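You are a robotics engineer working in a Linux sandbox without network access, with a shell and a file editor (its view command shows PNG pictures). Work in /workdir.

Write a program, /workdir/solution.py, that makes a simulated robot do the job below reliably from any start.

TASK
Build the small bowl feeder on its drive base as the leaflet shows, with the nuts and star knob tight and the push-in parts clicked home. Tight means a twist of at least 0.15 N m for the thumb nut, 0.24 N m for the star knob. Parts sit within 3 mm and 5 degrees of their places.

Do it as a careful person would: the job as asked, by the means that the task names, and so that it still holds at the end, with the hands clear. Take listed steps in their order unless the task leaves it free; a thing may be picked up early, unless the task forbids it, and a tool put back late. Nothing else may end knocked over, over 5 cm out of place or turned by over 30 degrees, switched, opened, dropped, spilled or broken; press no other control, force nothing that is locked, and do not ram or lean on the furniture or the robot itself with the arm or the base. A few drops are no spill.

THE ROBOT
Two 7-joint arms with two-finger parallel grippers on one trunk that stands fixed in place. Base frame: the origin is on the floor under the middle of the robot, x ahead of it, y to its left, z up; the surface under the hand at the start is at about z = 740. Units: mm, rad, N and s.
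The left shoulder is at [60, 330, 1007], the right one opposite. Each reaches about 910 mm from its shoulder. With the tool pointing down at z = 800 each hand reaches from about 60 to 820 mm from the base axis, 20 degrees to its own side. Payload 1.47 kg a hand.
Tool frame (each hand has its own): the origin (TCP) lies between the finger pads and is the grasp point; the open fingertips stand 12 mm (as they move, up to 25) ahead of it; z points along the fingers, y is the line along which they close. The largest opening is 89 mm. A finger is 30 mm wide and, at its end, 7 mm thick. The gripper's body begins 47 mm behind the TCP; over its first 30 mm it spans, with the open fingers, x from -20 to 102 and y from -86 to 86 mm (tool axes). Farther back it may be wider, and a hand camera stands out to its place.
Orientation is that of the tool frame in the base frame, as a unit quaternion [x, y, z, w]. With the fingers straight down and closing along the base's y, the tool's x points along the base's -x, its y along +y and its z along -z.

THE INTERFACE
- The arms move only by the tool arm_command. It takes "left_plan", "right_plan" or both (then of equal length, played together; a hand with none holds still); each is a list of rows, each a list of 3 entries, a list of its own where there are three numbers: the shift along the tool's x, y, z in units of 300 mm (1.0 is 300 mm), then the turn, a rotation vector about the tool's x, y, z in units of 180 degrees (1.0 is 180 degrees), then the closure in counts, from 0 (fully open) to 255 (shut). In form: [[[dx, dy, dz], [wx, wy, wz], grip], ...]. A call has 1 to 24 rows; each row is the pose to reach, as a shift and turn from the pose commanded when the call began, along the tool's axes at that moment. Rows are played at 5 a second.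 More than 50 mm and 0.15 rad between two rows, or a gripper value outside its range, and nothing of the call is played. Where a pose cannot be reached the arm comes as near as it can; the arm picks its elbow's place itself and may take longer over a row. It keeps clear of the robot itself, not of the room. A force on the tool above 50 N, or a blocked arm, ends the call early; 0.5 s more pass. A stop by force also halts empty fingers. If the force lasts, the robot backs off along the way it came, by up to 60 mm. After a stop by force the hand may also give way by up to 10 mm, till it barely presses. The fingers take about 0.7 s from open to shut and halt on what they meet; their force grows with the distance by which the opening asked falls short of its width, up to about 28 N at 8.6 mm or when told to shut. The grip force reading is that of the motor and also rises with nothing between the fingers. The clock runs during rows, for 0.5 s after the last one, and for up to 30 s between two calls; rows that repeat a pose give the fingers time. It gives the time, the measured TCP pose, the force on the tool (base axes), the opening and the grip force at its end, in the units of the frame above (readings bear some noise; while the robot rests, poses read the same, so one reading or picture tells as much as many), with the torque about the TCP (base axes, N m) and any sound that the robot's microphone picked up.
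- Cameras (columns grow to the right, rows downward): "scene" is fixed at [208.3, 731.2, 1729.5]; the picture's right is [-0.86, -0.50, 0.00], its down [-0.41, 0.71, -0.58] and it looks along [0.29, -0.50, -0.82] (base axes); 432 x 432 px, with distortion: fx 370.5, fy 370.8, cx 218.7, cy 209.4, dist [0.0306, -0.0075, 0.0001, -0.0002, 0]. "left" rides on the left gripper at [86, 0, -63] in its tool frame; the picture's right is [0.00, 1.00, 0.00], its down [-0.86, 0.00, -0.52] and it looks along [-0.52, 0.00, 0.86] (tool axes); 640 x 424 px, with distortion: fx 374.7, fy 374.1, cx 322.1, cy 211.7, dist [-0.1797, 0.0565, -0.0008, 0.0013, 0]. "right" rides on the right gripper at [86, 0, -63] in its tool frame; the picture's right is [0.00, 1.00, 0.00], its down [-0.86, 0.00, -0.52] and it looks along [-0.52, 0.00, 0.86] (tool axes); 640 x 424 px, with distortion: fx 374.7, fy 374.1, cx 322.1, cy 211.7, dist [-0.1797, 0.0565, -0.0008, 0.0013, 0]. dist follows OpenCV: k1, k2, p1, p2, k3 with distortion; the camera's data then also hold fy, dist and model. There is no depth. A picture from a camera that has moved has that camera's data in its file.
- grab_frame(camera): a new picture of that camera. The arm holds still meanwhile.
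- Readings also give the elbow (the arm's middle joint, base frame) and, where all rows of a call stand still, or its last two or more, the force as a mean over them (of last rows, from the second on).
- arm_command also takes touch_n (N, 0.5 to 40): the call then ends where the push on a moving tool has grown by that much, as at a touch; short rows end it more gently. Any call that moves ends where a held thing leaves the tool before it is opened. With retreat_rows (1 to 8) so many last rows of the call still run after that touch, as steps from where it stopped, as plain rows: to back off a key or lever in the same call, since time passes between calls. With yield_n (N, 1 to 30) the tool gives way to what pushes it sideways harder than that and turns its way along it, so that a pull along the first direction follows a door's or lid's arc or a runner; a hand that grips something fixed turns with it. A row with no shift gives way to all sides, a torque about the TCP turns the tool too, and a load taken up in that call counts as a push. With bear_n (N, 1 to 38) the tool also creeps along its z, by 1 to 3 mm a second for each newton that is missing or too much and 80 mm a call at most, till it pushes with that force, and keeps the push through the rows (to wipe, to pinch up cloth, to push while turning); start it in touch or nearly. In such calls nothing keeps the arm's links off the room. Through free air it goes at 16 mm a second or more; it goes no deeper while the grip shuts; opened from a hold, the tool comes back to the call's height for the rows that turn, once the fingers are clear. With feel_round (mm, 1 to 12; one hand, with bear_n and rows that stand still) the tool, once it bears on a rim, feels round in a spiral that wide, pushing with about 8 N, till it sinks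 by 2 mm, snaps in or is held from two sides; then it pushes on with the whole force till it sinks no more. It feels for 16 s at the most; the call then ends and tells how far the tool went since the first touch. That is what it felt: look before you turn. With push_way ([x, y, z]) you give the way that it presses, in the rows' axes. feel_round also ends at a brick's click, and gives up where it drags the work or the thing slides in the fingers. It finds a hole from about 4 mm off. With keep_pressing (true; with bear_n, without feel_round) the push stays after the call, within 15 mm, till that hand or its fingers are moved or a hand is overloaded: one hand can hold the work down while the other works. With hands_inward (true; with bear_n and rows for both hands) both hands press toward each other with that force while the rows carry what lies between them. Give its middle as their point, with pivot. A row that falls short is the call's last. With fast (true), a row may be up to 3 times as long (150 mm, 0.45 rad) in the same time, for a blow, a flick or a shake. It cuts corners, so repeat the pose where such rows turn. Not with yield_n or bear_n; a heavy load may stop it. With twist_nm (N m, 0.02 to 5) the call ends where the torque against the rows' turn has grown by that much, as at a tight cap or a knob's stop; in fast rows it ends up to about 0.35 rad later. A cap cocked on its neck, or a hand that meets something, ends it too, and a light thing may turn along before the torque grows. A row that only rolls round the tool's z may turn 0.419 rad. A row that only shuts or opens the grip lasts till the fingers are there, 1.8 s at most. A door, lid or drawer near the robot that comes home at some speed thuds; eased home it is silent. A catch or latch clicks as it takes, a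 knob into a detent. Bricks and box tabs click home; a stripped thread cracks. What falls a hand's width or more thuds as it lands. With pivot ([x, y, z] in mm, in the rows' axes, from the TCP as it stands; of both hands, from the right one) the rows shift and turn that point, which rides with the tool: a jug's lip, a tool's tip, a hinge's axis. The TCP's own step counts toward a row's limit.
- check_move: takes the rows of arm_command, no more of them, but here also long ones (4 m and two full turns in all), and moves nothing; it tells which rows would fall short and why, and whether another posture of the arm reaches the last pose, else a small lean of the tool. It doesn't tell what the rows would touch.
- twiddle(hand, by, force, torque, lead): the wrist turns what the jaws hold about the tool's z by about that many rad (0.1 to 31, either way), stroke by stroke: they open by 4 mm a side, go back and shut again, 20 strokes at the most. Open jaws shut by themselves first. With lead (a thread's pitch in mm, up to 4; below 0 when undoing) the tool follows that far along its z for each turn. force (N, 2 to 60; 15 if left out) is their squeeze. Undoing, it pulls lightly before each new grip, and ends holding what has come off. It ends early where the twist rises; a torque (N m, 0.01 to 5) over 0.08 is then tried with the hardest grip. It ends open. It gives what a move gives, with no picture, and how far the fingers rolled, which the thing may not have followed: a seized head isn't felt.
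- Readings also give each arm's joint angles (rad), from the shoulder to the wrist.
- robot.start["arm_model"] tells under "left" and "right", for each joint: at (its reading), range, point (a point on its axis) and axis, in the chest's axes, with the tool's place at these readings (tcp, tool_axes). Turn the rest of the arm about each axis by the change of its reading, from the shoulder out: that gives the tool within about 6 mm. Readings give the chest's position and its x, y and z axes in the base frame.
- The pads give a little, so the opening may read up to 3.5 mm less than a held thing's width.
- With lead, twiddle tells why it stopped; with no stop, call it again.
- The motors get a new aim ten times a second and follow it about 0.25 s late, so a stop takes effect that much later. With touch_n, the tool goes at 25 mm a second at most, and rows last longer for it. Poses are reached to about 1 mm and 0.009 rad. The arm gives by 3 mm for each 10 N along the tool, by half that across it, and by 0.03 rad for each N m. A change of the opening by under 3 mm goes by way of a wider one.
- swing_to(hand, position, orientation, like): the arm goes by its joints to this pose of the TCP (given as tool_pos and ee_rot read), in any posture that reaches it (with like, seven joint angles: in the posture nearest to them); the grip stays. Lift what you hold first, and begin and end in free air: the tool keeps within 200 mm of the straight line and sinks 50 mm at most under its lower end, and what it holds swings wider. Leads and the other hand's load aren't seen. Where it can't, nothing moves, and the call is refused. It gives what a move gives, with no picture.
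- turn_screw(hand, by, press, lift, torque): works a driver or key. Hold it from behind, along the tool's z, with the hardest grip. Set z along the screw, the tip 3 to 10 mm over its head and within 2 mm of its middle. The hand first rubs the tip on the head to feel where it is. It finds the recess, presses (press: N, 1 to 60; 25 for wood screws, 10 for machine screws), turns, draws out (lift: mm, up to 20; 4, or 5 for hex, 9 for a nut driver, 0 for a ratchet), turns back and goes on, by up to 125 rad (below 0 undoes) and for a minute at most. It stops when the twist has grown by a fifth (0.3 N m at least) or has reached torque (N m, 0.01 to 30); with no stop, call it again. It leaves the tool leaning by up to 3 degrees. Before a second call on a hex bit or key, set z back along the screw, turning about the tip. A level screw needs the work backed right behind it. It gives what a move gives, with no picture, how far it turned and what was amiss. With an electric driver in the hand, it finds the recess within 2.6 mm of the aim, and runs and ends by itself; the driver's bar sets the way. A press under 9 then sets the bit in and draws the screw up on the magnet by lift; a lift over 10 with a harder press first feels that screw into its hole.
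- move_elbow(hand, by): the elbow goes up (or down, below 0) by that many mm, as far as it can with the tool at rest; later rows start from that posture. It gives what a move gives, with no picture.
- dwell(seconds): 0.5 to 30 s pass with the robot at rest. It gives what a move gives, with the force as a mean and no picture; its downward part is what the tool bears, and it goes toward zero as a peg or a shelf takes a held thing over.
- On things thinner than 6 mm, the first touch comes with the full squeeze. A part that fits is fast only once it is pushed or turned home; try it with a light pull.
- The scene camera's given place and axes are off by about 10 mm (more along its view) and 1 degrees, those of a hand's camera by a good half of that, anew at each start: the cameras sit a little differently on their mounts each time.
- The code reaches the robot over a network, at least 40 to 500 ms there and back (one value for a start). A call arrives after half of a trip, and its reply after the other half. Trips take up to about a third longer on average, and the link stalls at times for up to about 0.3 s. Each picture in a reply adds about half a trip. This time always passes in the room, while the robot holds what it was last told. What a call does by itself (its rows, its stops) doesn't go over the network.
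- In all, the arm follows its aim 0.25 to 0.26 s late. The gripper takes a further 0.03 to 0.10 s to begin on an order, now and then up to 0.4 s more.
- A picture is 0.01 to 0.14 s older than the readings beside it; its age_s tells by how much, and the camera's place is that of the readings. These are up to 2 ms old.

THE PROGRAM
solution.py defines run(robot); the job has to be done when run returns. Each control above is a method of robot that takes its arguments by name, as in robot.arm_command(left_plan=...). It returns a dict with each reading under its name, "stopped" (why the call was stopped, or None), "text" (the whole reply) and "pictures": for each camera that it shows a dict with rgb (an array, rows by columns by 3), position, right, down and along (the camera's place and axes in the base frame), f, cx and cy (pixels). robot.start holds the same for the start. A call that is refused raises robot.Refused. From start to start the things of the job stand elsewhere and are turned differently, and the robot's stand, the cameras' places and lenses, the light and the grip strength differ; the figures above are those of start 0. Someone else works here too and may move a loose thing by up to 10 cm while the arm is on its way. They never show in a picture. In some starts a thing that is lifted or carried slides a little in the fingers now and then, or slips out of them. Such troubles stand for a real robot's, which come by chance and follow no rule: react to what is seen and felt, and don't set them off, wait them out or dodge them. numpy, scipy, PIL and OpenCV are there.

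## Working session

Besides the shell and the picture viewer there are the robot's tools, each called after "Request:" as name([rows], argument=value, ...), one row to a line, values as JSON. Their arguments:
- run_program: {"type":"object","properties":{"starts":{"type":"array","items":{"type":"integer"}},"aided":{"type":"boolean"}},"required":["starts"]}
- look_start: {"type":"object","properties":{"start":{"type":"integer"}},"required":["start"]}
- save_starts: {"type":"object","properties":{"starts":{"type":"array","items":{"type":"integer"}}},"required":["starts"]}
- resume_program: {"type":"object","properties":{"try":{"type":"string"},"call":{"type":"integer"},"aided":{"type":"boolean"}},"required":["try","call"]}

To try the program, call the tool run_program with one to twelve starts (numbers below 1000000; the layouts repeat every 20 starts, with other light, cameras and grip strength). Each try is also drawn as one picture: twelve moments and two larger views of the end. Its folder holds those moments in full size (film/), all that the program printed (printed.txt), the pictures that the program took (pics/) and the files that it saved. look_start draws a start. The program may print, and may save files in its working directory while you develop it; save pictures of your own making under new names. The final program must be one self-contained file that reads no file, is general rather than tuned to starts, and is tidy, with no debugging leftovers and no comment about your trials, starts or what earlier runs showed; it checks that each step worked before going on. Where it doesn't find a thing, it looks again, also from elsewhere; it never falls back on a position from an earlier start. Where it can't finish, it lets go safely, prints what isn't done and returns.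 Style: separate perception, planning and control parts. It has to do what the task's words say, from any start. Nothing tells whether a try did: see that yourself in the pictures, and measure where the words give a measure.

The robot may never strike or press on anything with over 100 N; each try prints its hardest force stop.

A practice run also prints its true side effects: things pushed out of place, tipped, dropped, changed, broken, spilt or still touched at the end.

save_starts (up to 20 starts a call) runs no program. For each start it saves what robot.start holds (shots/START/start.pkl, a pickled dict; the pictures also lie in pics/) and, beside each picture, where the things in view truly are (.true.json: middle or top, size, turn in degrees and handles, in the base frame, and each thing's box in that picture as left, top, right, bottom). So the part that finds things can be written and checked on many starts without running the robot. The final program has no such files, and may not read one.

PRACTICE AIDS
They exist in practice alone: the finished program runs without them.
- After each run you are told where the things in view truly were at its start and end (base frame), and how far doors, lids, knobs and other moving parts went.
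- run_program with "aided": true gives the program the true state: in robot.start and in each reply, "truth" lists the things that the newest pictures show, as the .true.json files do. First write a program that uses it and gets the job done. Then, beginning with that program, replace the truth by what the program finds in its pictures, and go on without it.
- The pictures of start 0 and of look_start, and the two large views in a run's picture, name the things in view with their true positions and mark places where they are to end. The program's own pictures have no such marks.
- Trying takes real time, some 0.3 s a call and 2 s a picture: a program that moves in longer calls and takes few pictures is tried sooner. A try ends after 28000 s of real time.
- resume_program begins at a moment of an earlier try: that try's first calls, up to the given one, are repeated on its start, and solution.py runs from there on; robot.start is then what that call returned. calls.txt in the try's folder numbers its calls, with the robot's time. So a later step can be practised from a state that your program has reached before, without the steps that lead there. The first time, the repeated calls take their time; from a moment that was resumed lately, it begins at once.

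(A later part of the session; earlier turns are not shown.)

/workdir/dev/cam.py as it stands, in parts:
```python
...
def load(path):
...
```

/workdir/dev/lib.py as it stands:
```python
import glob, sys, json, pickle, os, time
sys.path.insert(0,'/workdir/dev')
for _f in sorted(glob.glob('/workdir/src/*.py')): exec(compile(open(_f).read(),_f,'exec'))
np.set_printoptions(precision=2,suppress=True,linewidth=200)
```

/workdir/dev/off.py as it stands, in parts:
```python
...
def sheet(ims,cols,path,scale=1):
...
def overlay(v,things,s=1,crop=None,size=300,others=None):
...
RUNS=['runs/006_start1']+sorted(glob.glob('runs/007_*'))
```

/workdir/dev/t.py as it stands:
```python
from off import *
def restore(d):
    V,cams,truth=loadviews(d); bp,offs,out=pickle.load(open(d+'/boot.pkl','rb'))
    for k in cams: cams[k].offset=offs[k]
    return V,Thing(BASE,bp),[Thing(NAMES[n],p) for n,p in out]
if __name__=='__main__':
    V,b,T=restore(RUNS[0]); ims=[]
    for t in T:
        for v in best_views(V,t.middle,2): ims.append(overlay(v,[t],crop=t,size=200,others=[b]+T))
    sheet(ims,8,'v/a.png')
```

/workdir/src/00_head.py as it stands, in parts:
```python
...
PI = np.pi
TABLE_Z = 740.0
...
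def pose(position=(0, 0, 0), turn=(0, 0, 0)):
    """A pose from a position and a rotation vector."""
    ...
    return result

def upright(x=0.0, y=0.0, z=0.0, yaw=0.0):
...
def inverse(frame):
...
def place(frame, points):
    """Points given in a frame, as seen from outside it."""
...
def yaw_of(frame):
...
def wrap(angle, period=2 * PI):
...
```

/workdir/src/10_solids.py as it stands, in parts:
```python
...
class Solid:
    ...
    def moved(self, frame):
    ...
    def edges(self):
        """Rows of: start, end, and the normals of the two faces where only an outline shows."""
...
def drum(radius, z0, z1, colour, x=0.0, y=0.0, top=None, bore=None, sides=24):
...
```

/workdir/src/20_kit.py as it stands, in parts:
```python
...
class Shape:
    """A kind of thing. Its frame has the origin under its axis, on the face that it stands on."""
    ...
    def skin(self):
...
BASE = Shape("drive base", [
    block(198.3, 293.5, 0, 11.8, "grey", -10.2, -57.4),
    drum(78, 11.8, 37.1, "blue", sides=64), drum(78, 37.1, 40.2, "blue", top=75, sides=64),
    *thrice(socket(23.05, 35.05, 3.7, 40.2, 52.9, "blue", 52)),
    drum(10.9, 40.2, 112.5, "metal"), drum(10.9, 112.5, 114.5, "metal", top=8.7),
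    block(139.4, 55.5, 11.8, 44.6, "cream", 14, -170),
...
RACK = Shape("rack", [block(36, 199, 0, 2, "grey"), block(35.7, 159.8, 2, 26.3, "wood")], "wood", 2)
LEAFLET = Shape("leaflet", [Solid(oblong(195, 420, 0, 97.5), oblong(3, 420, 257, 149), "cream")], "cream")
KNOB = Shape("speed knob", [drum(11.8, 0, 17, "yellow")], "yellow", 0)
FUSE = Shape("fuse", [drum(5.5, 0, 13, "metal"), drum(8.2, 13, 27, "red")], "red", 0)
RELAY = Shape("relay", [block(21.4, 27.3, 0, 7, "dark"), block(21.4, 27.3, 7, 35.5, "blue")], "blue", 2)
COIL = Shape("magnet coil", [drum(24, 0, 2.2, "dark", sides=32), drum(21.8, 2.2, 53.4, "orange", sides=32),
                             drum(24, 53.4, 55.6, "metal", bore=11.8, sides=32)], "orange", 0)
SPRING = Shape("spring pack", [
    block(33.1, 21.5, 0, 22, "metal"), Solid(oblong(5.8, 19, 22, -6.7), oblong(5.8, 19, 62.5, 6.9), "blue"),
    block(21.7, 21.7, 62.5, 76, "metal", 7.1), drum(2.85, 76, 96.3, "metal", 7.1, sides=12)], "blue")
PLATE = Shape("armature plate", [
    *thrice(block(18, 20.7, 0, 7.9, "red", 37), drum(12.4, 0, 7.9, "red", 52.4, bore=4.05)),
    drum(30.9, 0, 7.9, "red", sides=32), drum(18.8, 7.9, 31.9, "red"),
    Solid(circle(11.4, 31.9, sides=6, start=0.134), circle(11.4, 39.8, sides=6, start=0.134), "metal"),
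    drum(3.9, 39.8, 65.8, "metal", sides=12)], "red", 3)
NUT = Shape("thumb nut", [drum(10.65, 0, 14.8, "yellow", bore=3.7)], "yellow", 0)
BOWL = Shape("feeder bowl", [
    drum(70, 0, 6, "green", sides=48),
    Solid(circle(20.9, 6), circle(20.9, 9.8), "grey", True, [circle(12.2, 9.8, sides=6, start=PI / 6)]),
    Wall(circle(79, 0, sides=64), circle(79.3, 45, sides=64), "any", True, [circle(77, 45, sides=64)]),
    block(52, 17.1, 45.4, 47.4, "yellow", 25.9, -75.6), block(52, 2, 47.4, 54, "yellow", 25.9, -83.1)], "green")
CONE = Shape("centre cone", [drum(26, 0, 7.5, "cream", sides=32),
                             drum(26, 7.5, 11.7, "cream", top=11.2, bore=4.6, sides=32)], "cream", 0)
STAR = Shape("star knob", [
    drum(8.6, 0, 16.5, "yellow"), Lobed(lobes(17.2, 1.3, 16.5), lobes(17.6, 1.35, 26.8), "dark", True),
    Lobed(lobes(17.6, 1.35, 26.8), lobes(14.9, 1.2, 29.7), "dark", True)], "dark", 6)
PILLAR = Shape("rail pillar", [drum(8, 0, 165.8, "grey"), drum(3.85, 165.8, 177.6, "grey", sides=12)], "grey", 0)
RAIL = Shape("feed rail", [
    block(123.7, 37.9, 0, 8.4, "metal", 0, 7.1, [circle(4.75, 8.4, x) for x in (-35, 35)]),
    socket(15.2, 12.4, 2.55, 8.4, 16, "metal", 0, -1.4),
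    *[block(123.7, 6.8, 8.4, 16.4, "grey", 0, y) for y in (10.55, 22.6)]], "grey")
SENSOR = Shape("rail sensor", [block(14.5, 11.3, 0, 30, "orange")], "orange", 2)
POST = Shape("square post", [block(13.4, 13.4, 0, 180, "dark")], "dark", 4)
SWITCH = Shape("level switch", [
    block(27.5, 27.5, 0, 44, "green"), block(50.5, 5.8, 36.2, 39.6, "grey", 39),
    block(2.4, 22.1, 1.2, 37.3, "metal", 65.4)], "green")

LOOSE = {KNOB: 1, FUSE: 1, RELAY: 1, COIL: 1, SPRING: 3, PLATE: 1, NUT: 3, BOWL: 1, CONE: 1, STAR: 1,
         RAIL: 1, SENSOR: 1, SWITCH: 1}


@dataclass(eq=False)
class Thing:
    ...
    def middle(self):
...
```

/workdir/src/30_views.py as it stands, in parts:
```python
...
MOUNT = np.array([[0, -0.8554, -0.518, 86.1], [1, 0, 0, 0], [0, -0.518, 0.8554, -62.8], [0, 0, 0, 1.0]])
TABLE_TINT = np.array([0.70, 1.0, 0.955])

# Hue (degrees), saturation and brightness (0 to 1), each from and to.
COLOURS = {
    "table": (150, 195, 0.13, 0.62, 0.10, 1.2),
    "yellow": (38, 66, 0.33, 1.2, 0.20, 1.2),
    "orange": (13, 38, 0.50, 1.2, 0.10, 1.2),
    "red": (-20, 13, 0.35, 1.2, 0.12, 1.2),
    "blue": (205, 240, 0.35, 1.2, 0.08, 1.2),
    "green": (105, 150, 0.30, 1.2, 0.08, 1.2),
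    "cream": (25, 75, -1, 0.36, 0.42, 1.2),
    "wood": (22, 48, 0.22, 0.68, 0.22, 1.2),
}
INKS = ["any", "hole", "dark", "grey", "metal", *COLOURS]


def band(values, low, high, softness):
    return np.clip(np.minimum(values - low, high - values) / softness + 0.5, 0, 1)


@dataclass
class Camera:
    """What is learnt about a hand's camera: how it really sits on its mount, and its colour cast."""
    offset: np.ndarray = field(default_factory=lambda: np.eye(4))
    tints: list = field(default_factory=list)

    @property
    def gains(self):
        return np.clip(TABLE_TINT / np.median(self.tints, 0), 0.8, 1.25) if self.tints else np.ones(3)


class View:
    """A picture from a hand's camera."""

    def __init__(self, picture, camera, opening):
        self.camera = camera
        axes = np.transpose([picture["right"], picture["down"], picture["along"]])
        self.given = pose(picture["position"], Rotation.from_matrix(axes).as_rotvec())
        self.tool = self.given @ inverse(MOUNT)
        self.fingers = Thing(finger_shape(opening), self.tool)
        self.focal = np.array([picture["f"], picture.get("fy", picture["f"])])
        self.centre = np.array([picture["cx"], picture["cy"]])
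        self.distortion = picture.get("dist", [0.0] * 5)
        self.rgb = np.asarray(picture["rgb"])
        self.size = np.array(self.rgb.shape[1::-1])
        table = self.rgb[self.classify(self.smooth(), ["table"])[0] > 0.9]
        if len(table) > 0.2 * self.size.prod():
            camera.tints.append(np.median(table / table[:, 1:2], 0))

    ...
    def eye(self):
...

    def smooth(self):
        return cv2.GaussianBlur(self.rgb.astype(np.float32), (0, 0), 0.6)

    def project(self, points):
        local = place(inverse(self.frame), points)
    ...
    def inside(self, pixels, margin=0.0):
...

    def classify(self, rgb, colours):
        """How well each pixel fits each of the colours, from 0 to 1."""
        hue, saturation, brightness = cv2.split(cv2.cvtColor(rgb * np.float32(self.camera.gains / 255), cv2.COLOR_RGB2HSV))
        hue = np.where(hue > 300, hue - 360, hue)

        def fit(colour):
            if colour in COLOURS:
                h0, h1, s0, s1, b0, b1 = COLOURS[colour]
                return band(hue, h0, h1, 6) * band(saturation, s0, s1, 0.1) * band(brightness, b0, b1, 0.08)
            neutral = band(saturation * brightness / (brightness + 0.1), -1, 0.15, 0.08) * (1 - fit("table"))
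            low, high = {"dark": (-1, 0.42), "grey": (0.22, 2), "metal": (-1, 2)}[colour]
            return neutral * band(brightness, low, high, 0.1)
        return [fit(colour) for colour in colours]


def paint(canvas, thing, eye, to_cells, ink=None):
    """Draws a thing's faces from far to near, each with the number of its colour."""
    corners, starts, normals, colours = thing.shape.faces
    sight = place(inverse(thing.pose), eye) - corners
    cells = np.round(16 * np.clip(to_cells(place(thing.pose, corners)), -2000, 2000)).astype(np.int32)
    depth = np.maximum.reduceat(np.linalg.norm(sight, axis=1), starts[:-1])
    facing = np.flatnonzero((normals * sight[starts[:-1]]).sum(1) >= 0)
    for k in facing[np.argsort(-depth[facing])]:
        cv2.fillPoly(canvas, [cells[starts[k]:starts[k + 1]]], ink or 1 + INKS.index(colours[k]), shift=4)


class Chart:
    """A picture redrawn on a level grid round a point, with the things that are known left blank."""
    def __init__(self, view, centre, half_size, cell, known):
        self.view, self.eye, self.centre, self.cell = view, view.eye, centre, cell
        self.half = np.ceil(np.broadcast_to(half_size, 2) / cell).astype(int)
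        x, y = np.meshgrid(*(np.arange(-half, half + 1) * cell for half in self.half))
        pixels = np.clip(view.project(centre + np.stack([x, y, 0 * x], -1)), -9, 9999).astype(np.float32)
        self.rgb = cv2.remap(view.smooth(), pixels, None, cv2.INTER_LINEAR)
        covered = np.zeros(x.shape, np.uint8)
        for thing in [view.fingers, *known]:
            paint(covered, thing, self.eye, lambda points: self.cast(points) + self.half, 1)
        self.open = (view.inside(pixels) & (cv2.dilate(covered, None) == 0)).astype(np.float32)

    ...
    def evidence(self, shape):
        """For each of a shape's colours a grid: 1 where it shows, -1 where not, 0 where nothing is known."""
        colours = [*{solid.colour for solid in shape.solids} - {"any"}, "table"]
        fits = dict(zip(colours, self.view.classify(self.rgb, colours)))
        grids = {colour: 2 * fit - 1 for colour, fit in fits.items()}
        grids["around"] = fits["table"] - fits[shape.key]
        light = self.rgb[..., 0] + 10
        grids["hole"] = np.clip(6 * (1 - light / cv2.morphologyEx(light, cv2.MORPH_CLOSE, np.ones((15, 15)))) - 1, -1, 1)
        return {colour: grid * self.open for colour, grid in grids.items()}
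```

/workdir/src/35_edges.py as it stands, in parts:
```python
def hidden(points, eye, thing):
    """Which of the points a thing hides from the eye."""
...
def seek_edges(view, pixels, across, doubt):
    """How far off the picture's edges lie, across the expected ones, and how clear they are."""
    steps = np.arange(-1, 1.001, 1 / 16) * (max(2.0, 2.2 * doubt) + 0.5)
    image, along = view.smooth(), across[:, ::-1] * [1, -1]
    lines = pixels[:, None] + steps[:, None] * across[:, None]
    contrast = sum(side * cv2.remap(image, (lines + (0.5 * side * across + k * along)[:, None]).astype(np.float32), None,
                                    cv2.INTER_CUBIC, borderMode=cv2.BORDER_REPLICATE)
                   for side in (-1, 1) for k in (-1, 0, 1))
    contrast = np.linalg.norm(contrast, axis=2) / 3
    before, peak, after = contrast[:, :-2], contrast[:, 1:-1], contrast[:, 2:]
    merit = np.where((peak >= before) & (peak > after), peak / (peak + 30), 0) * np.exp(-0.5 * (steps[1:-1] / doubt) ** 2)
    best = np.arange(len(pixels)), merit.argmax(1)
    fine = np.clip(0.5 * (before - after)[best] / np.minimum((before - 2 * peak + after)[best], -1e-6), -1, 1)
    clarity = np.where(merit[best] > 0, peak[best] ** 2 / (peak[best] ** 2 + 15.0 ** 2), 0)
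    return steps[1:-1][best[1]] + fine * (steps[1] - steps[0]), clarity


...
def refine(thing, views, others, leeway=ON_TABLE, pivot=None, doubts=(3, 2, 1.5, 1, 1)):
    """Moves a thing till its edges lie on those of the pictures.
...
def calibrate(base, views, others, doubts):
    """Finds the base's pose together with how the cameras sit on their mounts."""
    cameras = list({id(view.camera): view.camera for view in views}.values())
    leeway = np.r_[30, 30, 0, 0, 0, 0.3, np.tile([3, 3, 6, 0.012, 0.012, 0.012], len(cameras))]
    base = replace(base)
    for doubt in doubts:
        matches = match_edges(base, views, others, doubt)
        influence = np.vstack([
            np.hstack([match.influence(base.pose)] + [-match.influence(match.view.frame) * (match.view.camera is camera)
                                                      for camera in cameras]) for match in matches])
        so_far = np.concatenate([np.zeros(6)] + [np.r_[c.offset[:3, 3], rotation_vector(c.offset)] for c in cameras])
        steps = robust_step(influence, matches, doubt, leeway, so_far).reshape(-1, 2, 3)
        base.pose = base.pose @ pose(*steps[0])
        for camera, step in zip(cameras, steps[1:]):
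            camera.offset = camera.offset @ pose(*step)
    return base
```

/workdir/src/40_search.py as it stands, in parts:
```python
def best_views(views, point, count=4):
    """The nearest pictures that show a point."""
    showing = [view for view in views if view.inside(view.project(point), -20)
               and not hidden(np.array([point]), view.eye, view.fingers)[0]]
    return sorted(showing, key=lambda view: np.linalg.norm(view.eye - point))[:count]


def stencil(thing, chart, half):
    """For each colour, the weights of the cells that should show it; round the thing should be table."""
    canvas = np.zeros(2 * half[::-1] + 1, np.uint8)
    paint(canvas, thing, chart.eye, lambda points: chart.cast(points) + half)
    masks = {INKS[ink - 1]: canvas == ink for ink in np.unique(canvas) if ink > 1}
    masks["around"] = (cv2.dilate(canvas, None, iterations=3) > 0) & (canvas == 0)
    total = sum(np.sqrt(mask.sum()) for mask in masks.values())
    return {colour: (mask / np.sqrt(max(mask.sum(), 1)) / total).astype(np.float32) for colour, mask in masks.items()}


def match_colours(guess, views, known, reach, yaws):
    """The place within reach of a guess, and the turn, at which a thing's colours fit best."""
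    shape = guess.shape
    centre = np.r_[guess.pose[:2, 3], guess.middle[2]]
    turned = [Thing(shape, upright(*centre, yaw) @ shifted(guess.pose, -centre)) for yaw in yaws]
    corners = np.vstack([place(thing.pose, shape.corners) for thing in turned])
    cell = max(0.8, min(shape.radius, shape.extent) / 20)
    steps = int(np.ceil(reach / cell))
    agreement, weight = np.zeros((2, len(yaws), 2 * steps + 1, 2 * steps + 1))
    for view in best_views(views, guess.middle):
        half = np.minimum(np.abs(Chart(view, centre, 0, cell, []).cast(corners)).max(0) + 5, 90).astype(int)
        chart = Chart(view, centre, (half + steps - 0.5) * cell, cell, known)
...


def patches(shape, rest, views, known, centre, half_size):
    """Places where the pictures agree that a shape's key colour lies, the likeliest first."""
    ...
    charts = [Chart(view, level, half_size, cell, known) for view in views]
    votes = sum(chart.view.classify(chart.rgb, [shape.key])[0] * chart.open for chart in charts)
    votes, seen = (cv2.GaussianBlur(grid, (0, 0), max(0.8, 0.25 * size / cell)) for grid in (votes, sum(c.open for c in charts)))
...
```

View /workdir/v/a.png

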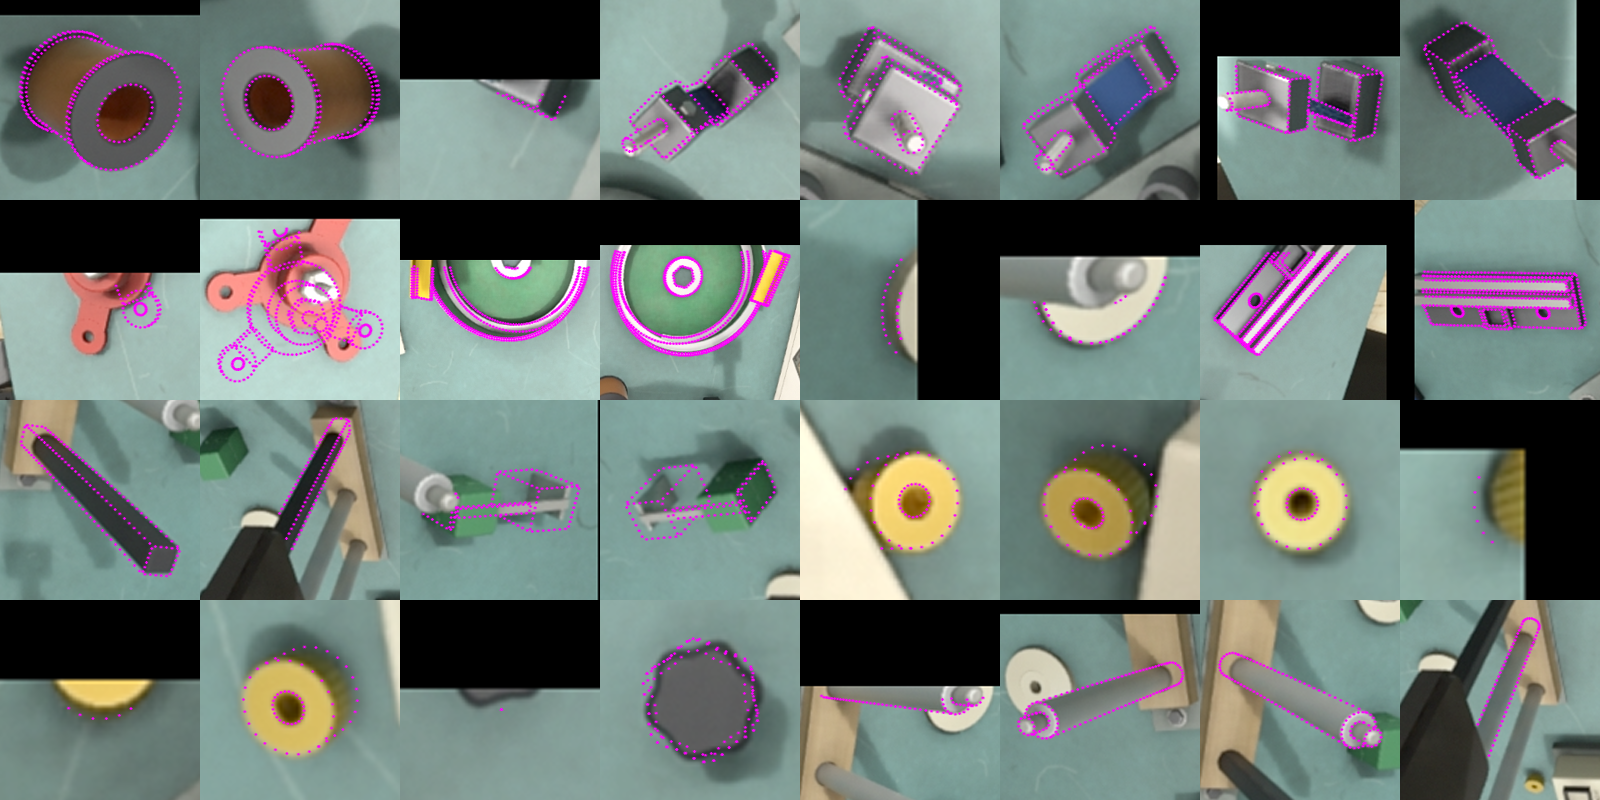

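```bash
cd /workdir && cat > dev/stats.py <<'E'
from t import *
import collections
S=collections.defaultdict(list); W=[]
for d in RUNS:
    V,b,T=restore(d)
    for t in T:
        if t.shape in (PLATE,SWITCH):
            g=match_colours(t,V,[b],40,np.arange(36)*PI/18); g=refine(g,best_views(V,g.middle,5),[b]); 
            if d==RUNS[0]: print(t.shape.name,g.score,place(inverse(g.pose),t.middle),np.degrees(wrap(yaw_of(g.pose)-yaw_of(t.pose))))
            t.pose=g.pose
    p=[t for t in T if t.shape is POST][0]
    rack=Thing(RACK,upright(p.pose[0,3],p.pose[1,3]+60,740))
    for v in V:
        can=np.zeros(v.rgb.shape[:2],'u1'); idm=can.copy(); A=sorted([b,rack]+T,key=lambda t:(t.shape not in(BASE,RACK),-np.linalg.norm(t.middle-v.eye)))
        for k,t in enumerate(A):
            paint(can,t,v.eye,v.project); paint(idm,t,v.eye,v.project,k+1)
        paint(idm,v.fingers,v.eye,v.project,99)
        im=v.smooth()
        for k,t in enumerate(A):
            for ink in np.unique(can[idm==k+1]):
                m=cv2.erode(((can==ink)&(idm==k+1)).astype('u1'),None)>0
                if m.sum()>8:
                    px=im[m]; S[t.shape.name,INKS[ink-1]].append(px[np.random.randint(len(px),size=60)])
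        m=(cv2.dilate((idm>0)&(idm<99)&True and idm if False else ((idm>0)&(idm<99)).astype('u1'),None,iterations=10)>0)&(cv2.dilate(idm,None,iterations=3)==0)
        if m.any(): S['around','table'].append(im[m][np.random.randint(m.sum(),size=200)])
for k in sorted(S):
    px=np.vstack(S[k]); h,s,b=cv2.cvtColor(px[None]/255,cv2.COLOR_RGB2HSV)[0].T; h=np.where(h>300,h-360,h); q=[3,10,50,90,97]
    print('%-15s %-7s'%k,np.percentile(h,q).round().astype(int),np.percentile(s,q),np.percentile(b,q))
E
python dev/stats.py
```

```text
armature plate 0.6194643194962501 [ -0.78 -10.25  32.9 ] -157.22377008181851
level switch 0.1562872382594182 [-14.03  -9.35  22.  ] -24.38314745876449
armature plate  hole    [ 0  0  3  8 34] [0.12 0.29 0.79 0.96 0.99] [0.1  0.14 0.26 0.53 0.68]
armature plate  metal   [  3   6  29 173 199] [0.01 0.03 0.1  0.41 0.57] [0.19 0.26 0.46 0.83 0.96]
armature plate  red     [1 2 4 5 9] [0.33 0.52 0.67 0.82 0.88] [0.15 0.2  0.5  0.85 0.91]
around          table   [159 163 171 182 185] [0.16 0.18 0.24 0.3  0.33] [0.21 0.29 0.53 0.68 0.75]
centre cone     cream   [ 39  43  56  89 162] [0.   0.03 0.13 0.19 0.22] [0.25 0.47 0.87 1.   1.  ]
centre cone     hole    [40 43 51 63 72] [0.11 0.14 0.24 0.37 0.42] [0.12 0.16 0.31 0.61 0.82]
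drive base      blue    [214 215 217 219 220] [0.43 0.49 0.6  0.7  0.75] [0.16 0.24 0.53 0.77 0.85]
drive base      cream   [ 39  41  53  72 108] [0.03 0.08 0.15 0.21 0.23] [0.17 0.34 0.71 1.   1.  ]
drive base      dark    [ 22  33  47 128 211] [0.02 0.05 0.15 0.28 0.38] [0.04 0.07 0.22 0.45 0.62]
drive base      grey    [ 80  90 136 181 189] [0.03 0.04 0.07 0.12 0.17] [0.15 0.23 0.5  0.68 0.75]
drive base      hole    [ 38  46 218 222 227] [0.03 0.07 0.52 0.8  0.89] [0.04 0.09 0.29 0.64 0.83]
drive base      metal   [  1  58 213 223 230] [0.01 0.02 0.13 0.51 0.59] [0.09 0.13 0.23 0.54 0.71]
feed rail       grey    [ 34  41  82 188 203] [0.   0.01 0.05 0.11 0.16] [0.21 0.31 0.59 0.97 1.  ]
feed rail       hole    [-34   4 186 228 262] [0.01 0.01 0.05 0.18 0.22] [0.07 0.11 0.22 0.51 0.73]
feed rail       metal   [-11  30 180 226 237] [0.   0.01 0.04 0.28 0.34] [0.11 0.16 0.35 0.8  0.96]
feeder bowl     any     [ 33  91 161 188 202] [0.02 0.04 0.14 0.43 0.59] [0.09 0.15 0.31 0.71 0.87]
feeder bowl     green   [124 130 135 146 171] [0.03 0.26 0.41 0.5  0.57] [0.15 0.21 0.5  0.63 0.79]
feeder bowl     grey    [-13  17 114 204 210] [0.   0.   0.04 0.1  0.13] [0.32 0.4  0.81 1.   1.  ]
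feeder bowl     hole    [ 51 120 170 197 202] [0.02 0.03 0.12 0.25 0.3 ] [0.12 0.17 0.33 0.51 0.59]
feeder bowl     yellow  [44 45 47 53 57] [0.47 0.61 0.76 0.9  0.94] [0.38 0.46 0.8  0.99 1.  ]
level switch    green   [133 134 139 149 161] [0.32 0.37 0.5  0.61 0.68] [0.08 0.14 0.32 0.64 0.67]
level switch    grey    [ 52  77 144 185 196] [0.   0.02 0.05 0.23 0.49] [0.29 0.38 0.6  0.97 0.99]
level switch    metal   [ 99 132 160 176 181] [0.05 0.08 0.16 0.26 0.28] [0.17 0.2  0.39 0.57 0.69]
magnet coil     dark    [ 23 103 170 188 210] [0.1  0.13 0.22 0.34 0.47] [0.04 0.05 0.14 0.33 0.39]
magnet coil     hole    [10 13 17 19 22] [0.29 0.54 0.82 0.93 0.95] [0.05 0.11 0.19 0.35 0.42]
magnet coil     metal   [-24  15 170 223 256] [0.01 0.02 0.09 0.39 0.54] [0.1  0.12 0.25 0.41 0.47]
magnet coil     orange  [ 16  23  27  60 225] [0.03 0.12 0.65 0.75 0.77] [0.12 0.17 0.31 0.46 0.51]
rack            grey    [ 39  68 134 179 210] [0.02 0.04 0.07 0.15 0.24] [0.18 0.25 0.46 0.62 0.73]
rack            wood    [33 34 38 48 93] [0.08 0.2  0.37 0.46 0.5 ] [0.14 0.22 0.48 0.74 0.84]
rail pillar     grey    [ 33  35  91 185 197] [0.02 0.04 0.12 0.42 0.49] [0.2  0.28 0.44 0.67 0.82]
rail sensor     orange  [19 20 23 28 55] [0.14 0.46 0.76 0.87 0.9 ] [0.13 0.25 0.61 0.93 0.99]
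relay           blue    [185 206 215 218 219] [0.21 0.42 0.59 0.71 0.73] [0.17 0.21 0.51 0.82 0.86]
relay           dark    [170 171 177 185 194] [0.16 0.18 0.27 0.52 0.55] [0.03 0.03 0.14 0.42 0.59]
spring pack     blue    [200 207 218 222 224] [0.27 0.41 0.63 0.74 0.78] [0.09 0.12 0.24 0.4  0.48]
spring pack     metal   [  1  75 182 219 243] [0.01 0.02 0.14 0.3  0.37] [0.07 0.1  0.21 0.53 0.72]
square post     dark    [ 34  35 155 205 220] [0.04 0.08 0.22 0.41 0.45] [0.05 0.07 0.21 0.75 0.84]
star knob       dark    [ 37 136 194 229 241] [0.01 0.02 0.09 0.25 0.3 ] [0.07 0.1  0.22 0.37 0.53]
star knob       yellow  [ 52  56  68 119 142] [0.21 0.26 0.54 0.72 0.76] [0.06 0.08 0.16 0.25 0.29]
thumb nut       hole    [30 35 40 46 53] [0.19 0.49 0.84 0.98 1.  ] [0.12 0.21 0.4  0.72 0.94]
thumb nut       yellow  [ 43  44  52  95 157] [0.12 0.2  0.55 0.7  0.75] [0.15 0.22 0.47 0.95 1.  ]
```

```bash
cd /workdir && python - <<'E'
s=open('src/30_views.py').read()
a=s.index('TABLE_TINT'); b=s.index('class View')
s=s[:a]+'''
# Hue (degrees), saturation and brightness (0 to 1), each from and to.
COLOURS = {
    "table": (151, 194, 0.13, 0.58, 0.08, 2),
    "yellow": (37, 70, 0.29, 2, 0.12, 2),
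    "orange": (13, 36, 0.45, 2, 0.08, 2),
    "red": (-20, 13, 0.30, 2, 0.10, 2),
    "blue": (200, 236, 0.34, 2, 0.06, 2),
    "green": (112, 151, 0.27, 2, 0.06, 2),
    "cream": (25, 100, -1, 0.29, 0.36, 2),
    "wood": (27, 48, 0.17, 0.60, 0.14, 2),
    "dark": (-99, 399, -1, 0.30, -1, 0.42),
    "grey": (-99, 399, -1, 0.16, 0.18, 2),
    "metal": (-99, 399, -1, 0.25, -1, 2),
}
INKS = ["any", "hole", *COLOURS]


def classify(rgb, colours):
    """How well each pixel fits each of the colours, from 0 to 1."""
    def band(values, low, high, softness):
        return np.clip(np.minimum(values - low, high - values) / softness + 0.5, 0, 1)

    def fit(colour):
        h0, h1, s0, s1, b0, b1 = COLOURS[colour]
        hue_fit = np.maximum(band(hue, h0, h1, 6), band(saturation, -1, 0.04, 0.04))
        return hue_fit * band(saturation, s0, s1, 0.06) * band(brightness, b0, b1, 0.08)

    hue, saturation, brightness = cv2.split(cv2.cvtColor(rgb / 255, cv2.COLOR_RGB2HSV))
    hue = np.where(hue > 300, hue - 360, hue)
    table = fit("table")
    return [table if colour == "table" else fit(colour) * (1 - table) for colour in colours]


@dataclass(eq=False)
class Camera:
    """A hand's camera, with how it really sits on its mount."""
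    offset: np.ndarray = field(default_factory=lambda: np.eye(4))


'''+s[b:]
a=s.index('        table = self.rgb['); b=s.index('\n    @property\n    def frame')
s=s[:a]+s[b:]
a=s.index('\n    def classify(self'); b=s.index('\n\ndef paint')
s=s[:a]+s[b:]
s=s.replace('self.view.classify(','classify(')
s=s.replace('''    def smooth(self):
        return cv2.GaussianBlur(self.rgb.astype(np.float32), (0, 0), 0.6)

''','')
s=s.replace('''        self.rgb = np.asarray(picture["rgb"])
''','''        self.rgb = cv2.GaussianBlur(np.asarray(picture["rgb"], np.float32), (0, 0), 0.6)
''').replace('view.smooth()','view.rgb')
open('src/30_views.py','w').write(s)
s=open('src/35_edges.py').read()
s=s.replace('image, along = view.smooth(), across[:, ::-1] * [1, -1]','along = across[:, ::-1] * [1, -1]').replace('cv2.remap(image,','cv2.remap(view.rgb,')
s=s.replace('list({id(view.camera): view.camera for view in views}.values())','list(dict.fromkeys(view.camera for view in views))')
open('src/35_edges.py','w').write(s)
s=open('src/40_search.py').read()
s=s.replace('chart.view.classify(','classify(')
a=s.index('def best_views'); b=s.index('def stencil')
s='''def best_views(views, thing, count=4):
    """The pictures that show most of a thing, and from nearest."""
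    points = place(thing.pose, thing.shape.corners[::max(1, len(thing.shape.corners) // 24)])

    def merit(view):
        shown = view.inside(view.project(points), 4) & ~hidden(points, view.eye, view.fingers)
        return shown.mean() / np.linalg.norm(view.eye - thing.middle)
    return [view for view in sorted(views, key=merit, reverse=True)[:count] if merit(view) > 0]


'''+s[b:]
s=s.replace('best_views(views, guess.middle)','best_views(views, guess)')
s+='''

def overlap(a, b):
    """Whether two things would take up the same room."""
    small, large = sorted((a, b), key=lambda thing: thing.shape.extent)
    points = place(inverse(large.pose) @ small.pose, small.shape.skin[::3] * 0.9 + small.shape.centre * 0.1)
    return any((points @ solid.normals.T < solid.offsets - 1.5).all(1).mean() > 0.05 for solid in large.shape.solids)


def identify(shape, rest, spot, views, known):
    """Fits a thing that rests in a given way to a spot of its colour. The score covers colours and edges."""
    standing = rest[2, 2] > 0.99
    turns = 1 if standing and shape.fold == 0 else 36 // (shape.fold if standing else 1)
    thing = Thing(shape, upright(*spot, TABLE_Z) @ rest)
    thing = match_colours(thing, views, known, min(0.7 * shape.extent, 90) + 3, np.arange(turns) * PI / 18)
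    if thing.score < 0.15:
        return thing
    thing = match_colours(thing, views, known, 0.15 * shape.extent + 2, np.radians([0, -3, 3, -6, 6][:turns]))
    fitted = refine(thing, best_views(views, thing, 5), known)
    return replace(fitted, score=(match_colours(fitted, views, known, 0, [0]).score + fitted.score) / 2)


BENCH = np.array([540.0, 0.0]), np.array([360.0, 680.0])


def search(shape, count, views, known, area=BENCH, rests=(np.eye(4),)):
    """Up to so many things of a shape in an area (its middle and half its size), the surest first."""
    candidates = [identify(shape, rest, spot, views, known) for rest in rests
                  for spot in patches(shape, rest, views, known, *area)[:count + 3]]
    found = []
    for thing in sorted(candidates, key=lambda thing: -thing.score):
        if DEBUG: print('   cand', shape.name, thing.pose[:2, 3], round(thing.score, 2))
        if len(found) < count and thing.score > 0.3 and not any(overlap(thing, other) for other in known + found):
            found.append(thing)
    return found
DEBUG=False
'''
open('src/40_search.py','w').write(s)
s=open('src/20_kit.py').read()
s=s.replace('''
LOOSE = {KNOB: 1, FUSE: 1, RELAY: 1, COIL: 1, SPRING: 3, PLATE: 1, NUT: 3, BOWL: 1, CONE: 1, STAR: 1,
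         RAIL: 1, SENSOR: 1, SWITCH: 1}
''','''
IN_RACK = [(POST, upright(0, -60, 4)), (PILLAR, upright(0, 0, 4)), (PILLAR, upright(0, 60, 4))]
FULL_RACK = Shape("rack", RACK.solids + [solid.moved(at) for shape, at in IN_RACK for solid in shape.solids], "wood")

# The loose parts and their numbers, the most telling first.
LOOSE = {BOWL: 1, PLATE: 1, COIL: 1, SPRING: 3, SWITCH: 1, RELAY: 1, RAIL: 1, CONE: 1, STAR: 1, NUT: 3, KNOB: 1,
         SENSOR: 1, FUSE: 1}
''')
open('src/20_kit.py','w').write(s)
E
cat > dev/scene.py <<'E'
from off import *
import lib
from t import restore
def run(d,dbg=False):
    lib.DEBUG=dbg
    V,b,T=restore(d); S=V; t0=time.time()
    known=[]
    for shape,n in [(BASE,1),(LEAFLET,1),(FULL_RACK,1),*LOOSE.items()]:
        f=search(shape,n,S,known) if shape is not BASE else [b]
        known+=f
        if dbg or len(f)<n: print(shape.name,len(f),[round(t.score,2) for t in f],round(time.time()-t0,1))
    print(d,' '.join('%s %.2f'%(t.shape.name.split()[-1],t.score) for t in known),round(time.time()-t0,1))
    pickle.dump([(t.shape.name,t.pose) for t in known],open(d+'/scene.pkl','wb'))
    return V,known
if __name__=='__main__':
    V,K=run(RUNS[int(sys.argv[1])],True)
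    sheet([overlay(V[i],K,1.5) for i in (1,2,5,7)],2,'v/a.png')
E
python dev/scene.py 0 | awk '/cand/{printf "%s ", $NF; next}{print}'
```

```text
drive base 1 [1.0] 0.0
0.39 0.14 0.08 0.07 leaflet 1 [np.float64(0.39)] 5.3
0.45 0.12 0.07 0.05 rack 1 [np.float64(0.45)] 11.1
0.63 0.11 feeder bowl 1 [np.float64(0.63)] 14.8
0.6 armature plate 1 [np.float64(0.6)] 15.9
0.52 -0.23 -0.32 -0.41 magnet coil 1 [np.float64(0.52)] 16.9
0.54 0.5 0.5 0.16 0.09 0.09 spring pack 3 [np.float64(0.54), np.float64(0.5), np.float64(0.5)] 24.1
0.54 level switch 1 [np.float64(0.54)] 25.8
0.55 0.04 -0.14 -0.2 relay 1 [np.float64(0.55)] 27.4
0.71 0.17 0.17 0.04 feed rail 1 [np.float64(0.71)] 30.8
0.66 0.09 0.08 0.01 centre cone 1 [np.float64(0.66)] 31.7
0.17 0.14 0.14 0.08 star knob 0 [] 33.2
0.64 0.54 0.32 0.0 -0.01 -0.04 thumb nut 3 [np.float64(0.64), np.float64(0.54), np.float64(0.32)] 34.6
0.15 0.14 0.07 0.04 speed knob 0 [] 35.1
0.61 -0.1 -0.12 -0.16 rail sensor 1 [np.float64(0.61)] 36.7
0.57 fuse 1 [np.float64(0.57)] 37.4
runs/006_start1 base 1.00 leaflet 0.39 rack 0.45 bowl 0.63 plate 0.60 coil 0.52 pack 0.54 pack 0.50 pack 0.50 switch 0.54 relay 0.55 rail 0.71 cone 0.66 nut 0.64 nut 0.54 nut 0.32 sensor 0.61 fuse 0.57 37.4
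```

```bash
cd /workdir && cat > dev/t2.py <<'E'
from t import *
import lib
d=RUNS[0]; V,b,T=restore(d); lib.DEBUG=True
SH={s.name:s for s in [BASE,LEAFLET,FULL_RACK,*LOOSE]}
K=[Thing(SH[n],p) for n,p in pickle.load(open(d+'/scene.pkl','rb'))]
K=[k for k in K if k.shape not in (NUT,SENSOR,FUSE)]
print([(t.shape.name,t.middle) for t in T if t.shape in(STAR,NUT)])
search(STAR,1,V,K); search(NUT,3,V,K)
ims=[]
for t in T:
    if t.shape in (STAR,NUT):
        for v in best_views(V,t):
            ch=Chart(v,t.middle,30,.8,K); ev=ch.evidence(t.shape); m=stencil(t,ch,ch.half)
            print(t.shape.name,{c:round(float((ev[c]*m[c]).sum()/m[c].sum()),2) for c in m})
            ims+=[ch.rgb.astype('u1'),np.dstack([ev[t.shape.key],ev['around'],ev['hole']]).__mul__(127).__add__(127).astype('u1')]
sheet(ims,8,'v/a.png',2)
E
python dev/t2.py
```

```text
[('thumb nut', array([ 565.3 , -216.72,  747.4 ])), ('thumb nut', array([ 549.03, -352.64,  747.4 ])), ('thumb nut', array([ 701.8 , -136.12,  747.4 ])), ('star knob', array([ 491.09, -345.94,  754.85]))]
   cand star knob [ 201.88 -333.58] 0.17
   cand star knob [202.69 345.55] 0.14
   cand star knob [201.95  20.37] 0.14
   cand star knob [ 198.95 -197.84] 0.08
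   cand thumb nut [ 701.84 -136.08] 0.64
   cand thumb nut [ 549.02 -352.68] 0.54
   cand thumb nut [ 538.36 -285.6 ] 0.32
   cand thumb nut [ 190.6 -584.4] 0.0
   cand thumb nut [ 191.4 -587.2] -0.01
   cand thumb nut [ 255.4 -298.2] -0.04
thumb nut {'hole': 0.72, 'yellow': 0.79, 'around': 0.18}
thumb nut {'hole': 0.66, 'yellow': 0.78, 'around': 0.24}
thumb nut {'hole': 0.7, 'yellow': -0.76, 'around': 0.01}
thumb nut {'hole': 0.0, 'yellow': 0.06, 'around': -0.02}
thumb nut {'hole': 0.89, 'yellow': 0.9, 'around': 0.28}
thumb nut {'hole': 0.68, 'yellow': -0.55, 'around': 0.31}
thumb nut {'hole': 0.34, 'yellow': 0.53, 'around': 0.44}
thumb nut {'hole': 0.04, 'yellow': 0.55, 'around': 0.47}
thumb nut {'hole': 0.8, 'yellow': 0.7, 'around': 0.7}
thumb nut {'hole': 0.82, 'yellow': 0.68, 'around': 0.49}
thumb nut {'hole': 0.46, 'yellow': 0.66, 'around': 0.54}
thumb nut {'hole': 0.62, 'yellow': 0.54, 'around': 0.36}
star knob {'dark': 0.6, 'around': 0.94}
star knob {'yellow': -0.47, 'dark': 0.5, 'around': 0.74}
star knob {'yellow': -1.0, 'dark': 0.52, 'around': 0.71}
star knob {'yellow': -0.87, 'dark': 0.46, 'around': 0.85}
```

View /workdir/v/a.png

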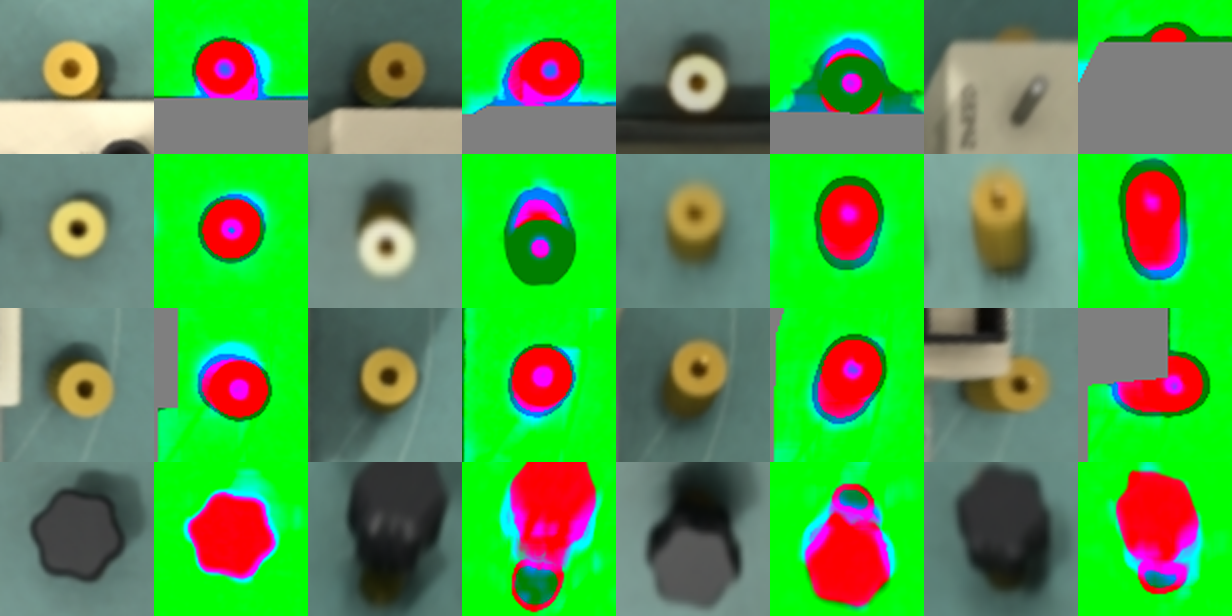

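```bash
cd /workdir && python - <<'E'
s=open('src/40_search.py').read()
a=s.index('    votes = sum('); b=s.index('    span = ')
s=s[:a]+'''    key, table = sum(np.array(classify(chart.rgb, [shape.key, "table"])) * chart.open for chart in charts)
    seen = sum(chart.open for chart in charts)

    def share(grid, spread, doubt):
        return cv2.GaussianBlur(grid, (0, 0), spread / cell) / (cv2.GaussianBlur(seen, (0, 0), spread / cell) + doubt)
    votes = share(key, max(2.4, size / 4), 0.7) * np.minimum(share(table, min(shape.radius, 90.0), 0.1) / 0.6, 1) ** 2
'''+s[b:]
a=s.index('    candidates = ['); b=s.index('    found = []')
s=s[:a]+'''    candidates = []
    for rest in rests:
        for spot in patches(shape, rest, views, known, *area)[:count + 4]:
            sure = [thing for thing in candidates if thing.score > 0.5]
            if len(sure) < count and all(np.hypot(*(thing.middle[:2] - spot)) > shape.radius for thing in sure):
                candidates.append(identify(shape, rest, spot, views, known))
'''+s[b:]
open('src/40_search.py','w').write(s)
s=open('src/30_views.py').read()
s=s.replace('''    "orange":''','''    "brass": (34, 75, 0.13, 2, 0.06, 2),
    "orange":''')
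open('src/30_views.py','w').write(s)
s=open('src/20_kit.py').read()
s=s.replace('[drum(10.65, 0, 14.8, "yellow", bore=3.7)], "yellow"','[drum(10.65, 0, 14.8, "brass", bore=3.7)], "brass"').replace('drum(8.6, 0, 16.5, "yellow")','drum(8.6, 0, 16.5, "brass")')
open('src/20_kit.py','w').write(s)
E
cat > dev/all.py <<'E'
from scene import *
from multiprocessing import Pool
def f(d):
    V,K=run(d); _,b,T=restore(d)
    for t in T:
        if t.shape in LOOSE and t.shape not in(PLATE,SWITCH):
            e=min([np.linalg.norm(k.middle-t.middle) for k in K if k.shape is t.shape]+[999])
            if e>2.5: print(d,'MISS',t.shape.name,t.middle,e)
    sheet([overlay(V[i],K,1.2) for i in (1,2,5,7)],2,'v/s%d.png'%RUNS.index(d))
if __name__=='__main__':
    cv2.setNumThreads(1)
    with Pool(2) as p: p.map(f,RUNS,1)
E
OMP_NUM_THREADS=1 OPENBLAS_NUM_THREADS=1 python dev/all.py
```

```text
(no output)
```

```bash
cd /workdir && time OMP_NUM_THREADS=1 OPENBLAS_NUM_THREADS=1 python -u dev/all.py; ls -la v/s*.png
```

```text
leaflet 0 [] 5.2
leaflet 0 [] 6.2
runs/006_start1 base 1.00 rack 0.45 bowl 0.63 plate 0.60 coil 0.52 pack 0.54 pack 0.51 pack 0.50 switch 0.54 relay 0.55 rail 0.71 cone 0.66 knob 0.59 nut 0.64 nut 0.59 nut 0.58 knob 0.71 sensor 0.61 fuse 0.57 40.0
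runs/007_start0 base 1.00 rack 0.48 bowl 0.64 plate 0.62 coil 0.49 pack 0.59 pack 0.57 pack 0.51 switch 0.57 relay 0.50 rail 0.64 cone 0.70 knob 0.52 nut 0.63 nut 0.62 nut 0.62 knob 0.66 sensor 0.61 fuse 0.57 41.0
runs/007_start0 MISS thumb nut [ 453.72 -404.96  747.4 ] 311.65050168112384
leaflet 0 [] 5.1
magnet coil 0 [] 10.7
magnet coil 0 [] 14.7
runs/007_start2 base 1.00 leaflet 0.32 rack 0.55 bowl 0.54 plate 0.55 pack 0.48 pack 0.46 pack 0.43 switch 0.61 relay 0.62 rail 0.74 cone 0.71 knob 0.51 nut 0.67 nut 0.63 nut 0.59 knob 0.73 sensor 0.69 fuse 0.61 32.5
runs/007_start2 MISS magnet coil [557.62 214.84 767.8 ] 999
runs/007_start2 MISS relay [311.89 -21.7  757.75] 3.2307371632830932
runs/007_start12 base 1.00 rack 0.48 bowl 0.66 plate 0.59 pack 0.52 pack 0.52 pack 0.47 switch 0.52 relay 0.50 rail 0.63 cone 0.66 knob 0.37 nut 0.57 nut 0.46 nut 0.45 knob 0.60 sensor 0.54 fuse 0.49 37.7
runs/007_start12 MISS magnet coil [598.69 144.85 767.8 ] 999
spring pack 2 [np.float64(0.59), np.float64(0.54)] 23.8
runs/007_start3 base 1.00 leaflet 0.39 rack 0.44 bowl 0.59 plate 0.57 coil 0.40 pack 0.54 pack 0.47 pack 0.46 switch 0.52 relay 0.43 rail 0.58 cone 0.63 knob 0.48 nut 0.53 nut 0.51 nut 0.50 knob 0.53 sensor 0.55 fuse 0.51 40.3
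runs/007_start3 MISS thumb nut [461.71 -83.47 747.4 ] 98.47213502642401
runs/007_start3 MISS thumb nut [372.54 -41.59 747.4 ] 2.7544061690666544
runs/007_start5 base 1.00 leaflet 0.32 rack 0.36 bowl 0.62 plate 0.65 coil 0.39 pack 0.59 pack 0.54 switch 0.49 relay 0.53 rail 0.47 cone 0.71 knob 0.42 nut 0.60 nut 0.56 nut 0.55 knob 0.68 sensor 0.62 fuse 0.51 39.6
runs/007_start5 MISS spring pack [249.86 301.67 788.15] 118.255725602546
runs/007_start5 MISS thumb nut [ 402.33 -442.29  747.4 ] 233.66925646767373
leaflet 0 [] 5.7
runs/007_start9 base 1.00 rack 0.57 bowl 0.57 plate 0.54 coil 0.40 pack 0.52 pack 0.48 pack 0.45 switch 0.62 relay 0.58 rail 0.67 cone 0.72 knob 0.53 nut 0.56 nut 0.55 nut 0.48 knob 0.67 sensor 0.64 fuse 0.54 32.6
-rw-r--r-- 1 agent agent 2029614 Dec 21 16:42 v/s0.png
-rw-r--r-- 1 agent agent 1695686 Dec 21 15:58 v/s0_left.png
-rw-r--r-- 1 agent agent 1664121 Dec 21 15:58 v/s0_right.png
-rw-r--r-- 1 agent agent 1316942 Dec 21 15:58 v/s0_scene.png
-rw-r--r-- 1 agent agent 1998000 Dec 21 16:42 v/s1.png
-rw-r--r-- 1 agent agent 2044068 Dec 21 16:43 v/s2.png
-rw-r--r-- 1 agent agent 2011580 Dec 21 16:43 v/s3.png
-rw-r--r-- 1 agent agent 1904077 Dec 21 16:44 v/s4.png
-rw-r--r-- 1 agent agent 1957037 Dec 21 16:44 v/s5.png
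-rw-r--r-- 1 agent agent 2095503 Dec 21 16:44 v/s6.png
-rw-r--r-- 1 agent agent 2938460 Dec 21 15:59 v/scenes0.png
-rw-r--r-- 1 agent agent 2959451 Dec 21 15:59 v/scenes1.png
real	2m32.869s
user	4m22.008s
sys	0m9.808s
```

```bash
cd /workdir && cat > dev/t2.py <<'E'
from t import *
import lib
SH={s.name:s for s in [BASE,LEAFLET,FULL_RACK,*LOOSE]}
ims=[]
for i,shape,xy in ((1,NUT,(453,-405)),(1,NUT,(619,-90)),(3,COIL,(557,214)),(4,NUT,(461,-83)),(5,SPRING,(250,301)),(5,NUT,(402,-442))):
    d=RUNS[i]; V,b,T=restore(d)
    K=[Thing(SH[n],p) for n,p in pickle.load(open(d+'/scene.pkl','rb'))]
    print(d,[(k.shape.name,k.pose[:2,3].round()) for k in K if k.shape in(NUT,KNOB)])
    K=K[:[k.shape for k in K].index(SWITCH if shape is not NUT else NUT)]
    print('  seeds',patches(shape,np.eye(4),V,K,*BENCH)[:8].ravel())
    t=identify(shape,np.eye(4),np.array(xy),V,K); print('  ',shape.name,t.pose[:2,3],t.score)
    for v in (best_views(V,t)*4)[:4]:
        ch=Chart(v,t.middle,24 if shape is NUT else 72,.4 if shape is NUT else 1.2,K); ev=ch.evidence(t.shape)
        ims+=[ch.rgb.astype('u1'),np.dstack([ev[t.shape.key],ev['around'],ev['hole']]).__mul__(127).__add__(127).astype('u1')]
sheet(ims,8,'v/a.png',1.3)
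E
python dev/t2.py
```

```text
runs/007_start0 [('thumb nut', array([664., 103.])), ('thumb nut', array([ 549., -108.])), ('thumb nut', array([ 549., -108.])), ('speed knob', array([670., -86.]))]
  seeds [ 672.   99.  549. -120.  675.  -99.  660.  -69.  546.  -96.  453. -417.  456. -390.  450. -534.]
   thumb nut [ 453.76 -404.99] 0.522570794704068
runs/007_start0 [('thumb nut', array([664., 103.])), ('thumb nut', array([ 549., -108.])), ('thumb nut', array([ 549., -108.])), ('speed knob', array([670., -86.]))]
  seeds [ 672.   99.  549. -120.  675.  -99.  660.  -69.  546.  -96.  453. -417.  456. -390.  450. -534.]
   thumb nut [ 606.2 -102.8] -0.1394064499232532
runs/007_start2 [('thumb nut', array([ 314., -122.])), ('thumb nut', array([ 699., -143.])), ('thumb nut', array([ 312., -193.])), ('speed knob', array([ 364., -181.]))]
  seeds [552. 180. 711. -81. 552. 261. 531. 609. 477. 615.]
   magnet coil [557.6  214.85] 0.4408304234309076
runs/007_start3 [('thumb nut', array([ 531., -331.])), ('thumb nut', array([371., -44.])), ('thumb nut', array([371., -44.])), ('speed knob', array([410., -94.]))]
  seeds [ 531. -324.  366.  -51.  459.  -96.  411. -108.  375.  -33.  453.  -78.  408.  -78.  357. -543.]
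   thumb nut [461.36 -83.73] 0.494426377706756
runs/007_start5 [('thumb nut', array([ 267., -239.])), ('thumb nut', array([ 481., -222.])), ('thumb nut', array([ 481., -222.])), ('speed knob', array([304.,  48.]))]
  seeds [ 360. -393.  900. -426.  900. -453.  900. -531.  897. -117.  894. -150.  255.  297.  873. -219.]
   spring pack [249.48 301.08] 0.5229852310901304
runs/007_start5 [('thumb nut', array([ 267., -239.])), ('thumb nut', array([ 481., -222.])), ('thumb nut', array([ 481., -222.])), ('speed knob', array([304.,  48.]))]
  seeds [ 273. -243.  480. -210.  312.   60.  315.   42.  483. -234.  405. -453.  639. -591.  534. -588.]
   thumb nut [ 402.35 -442.33] 0.519554282281056
```

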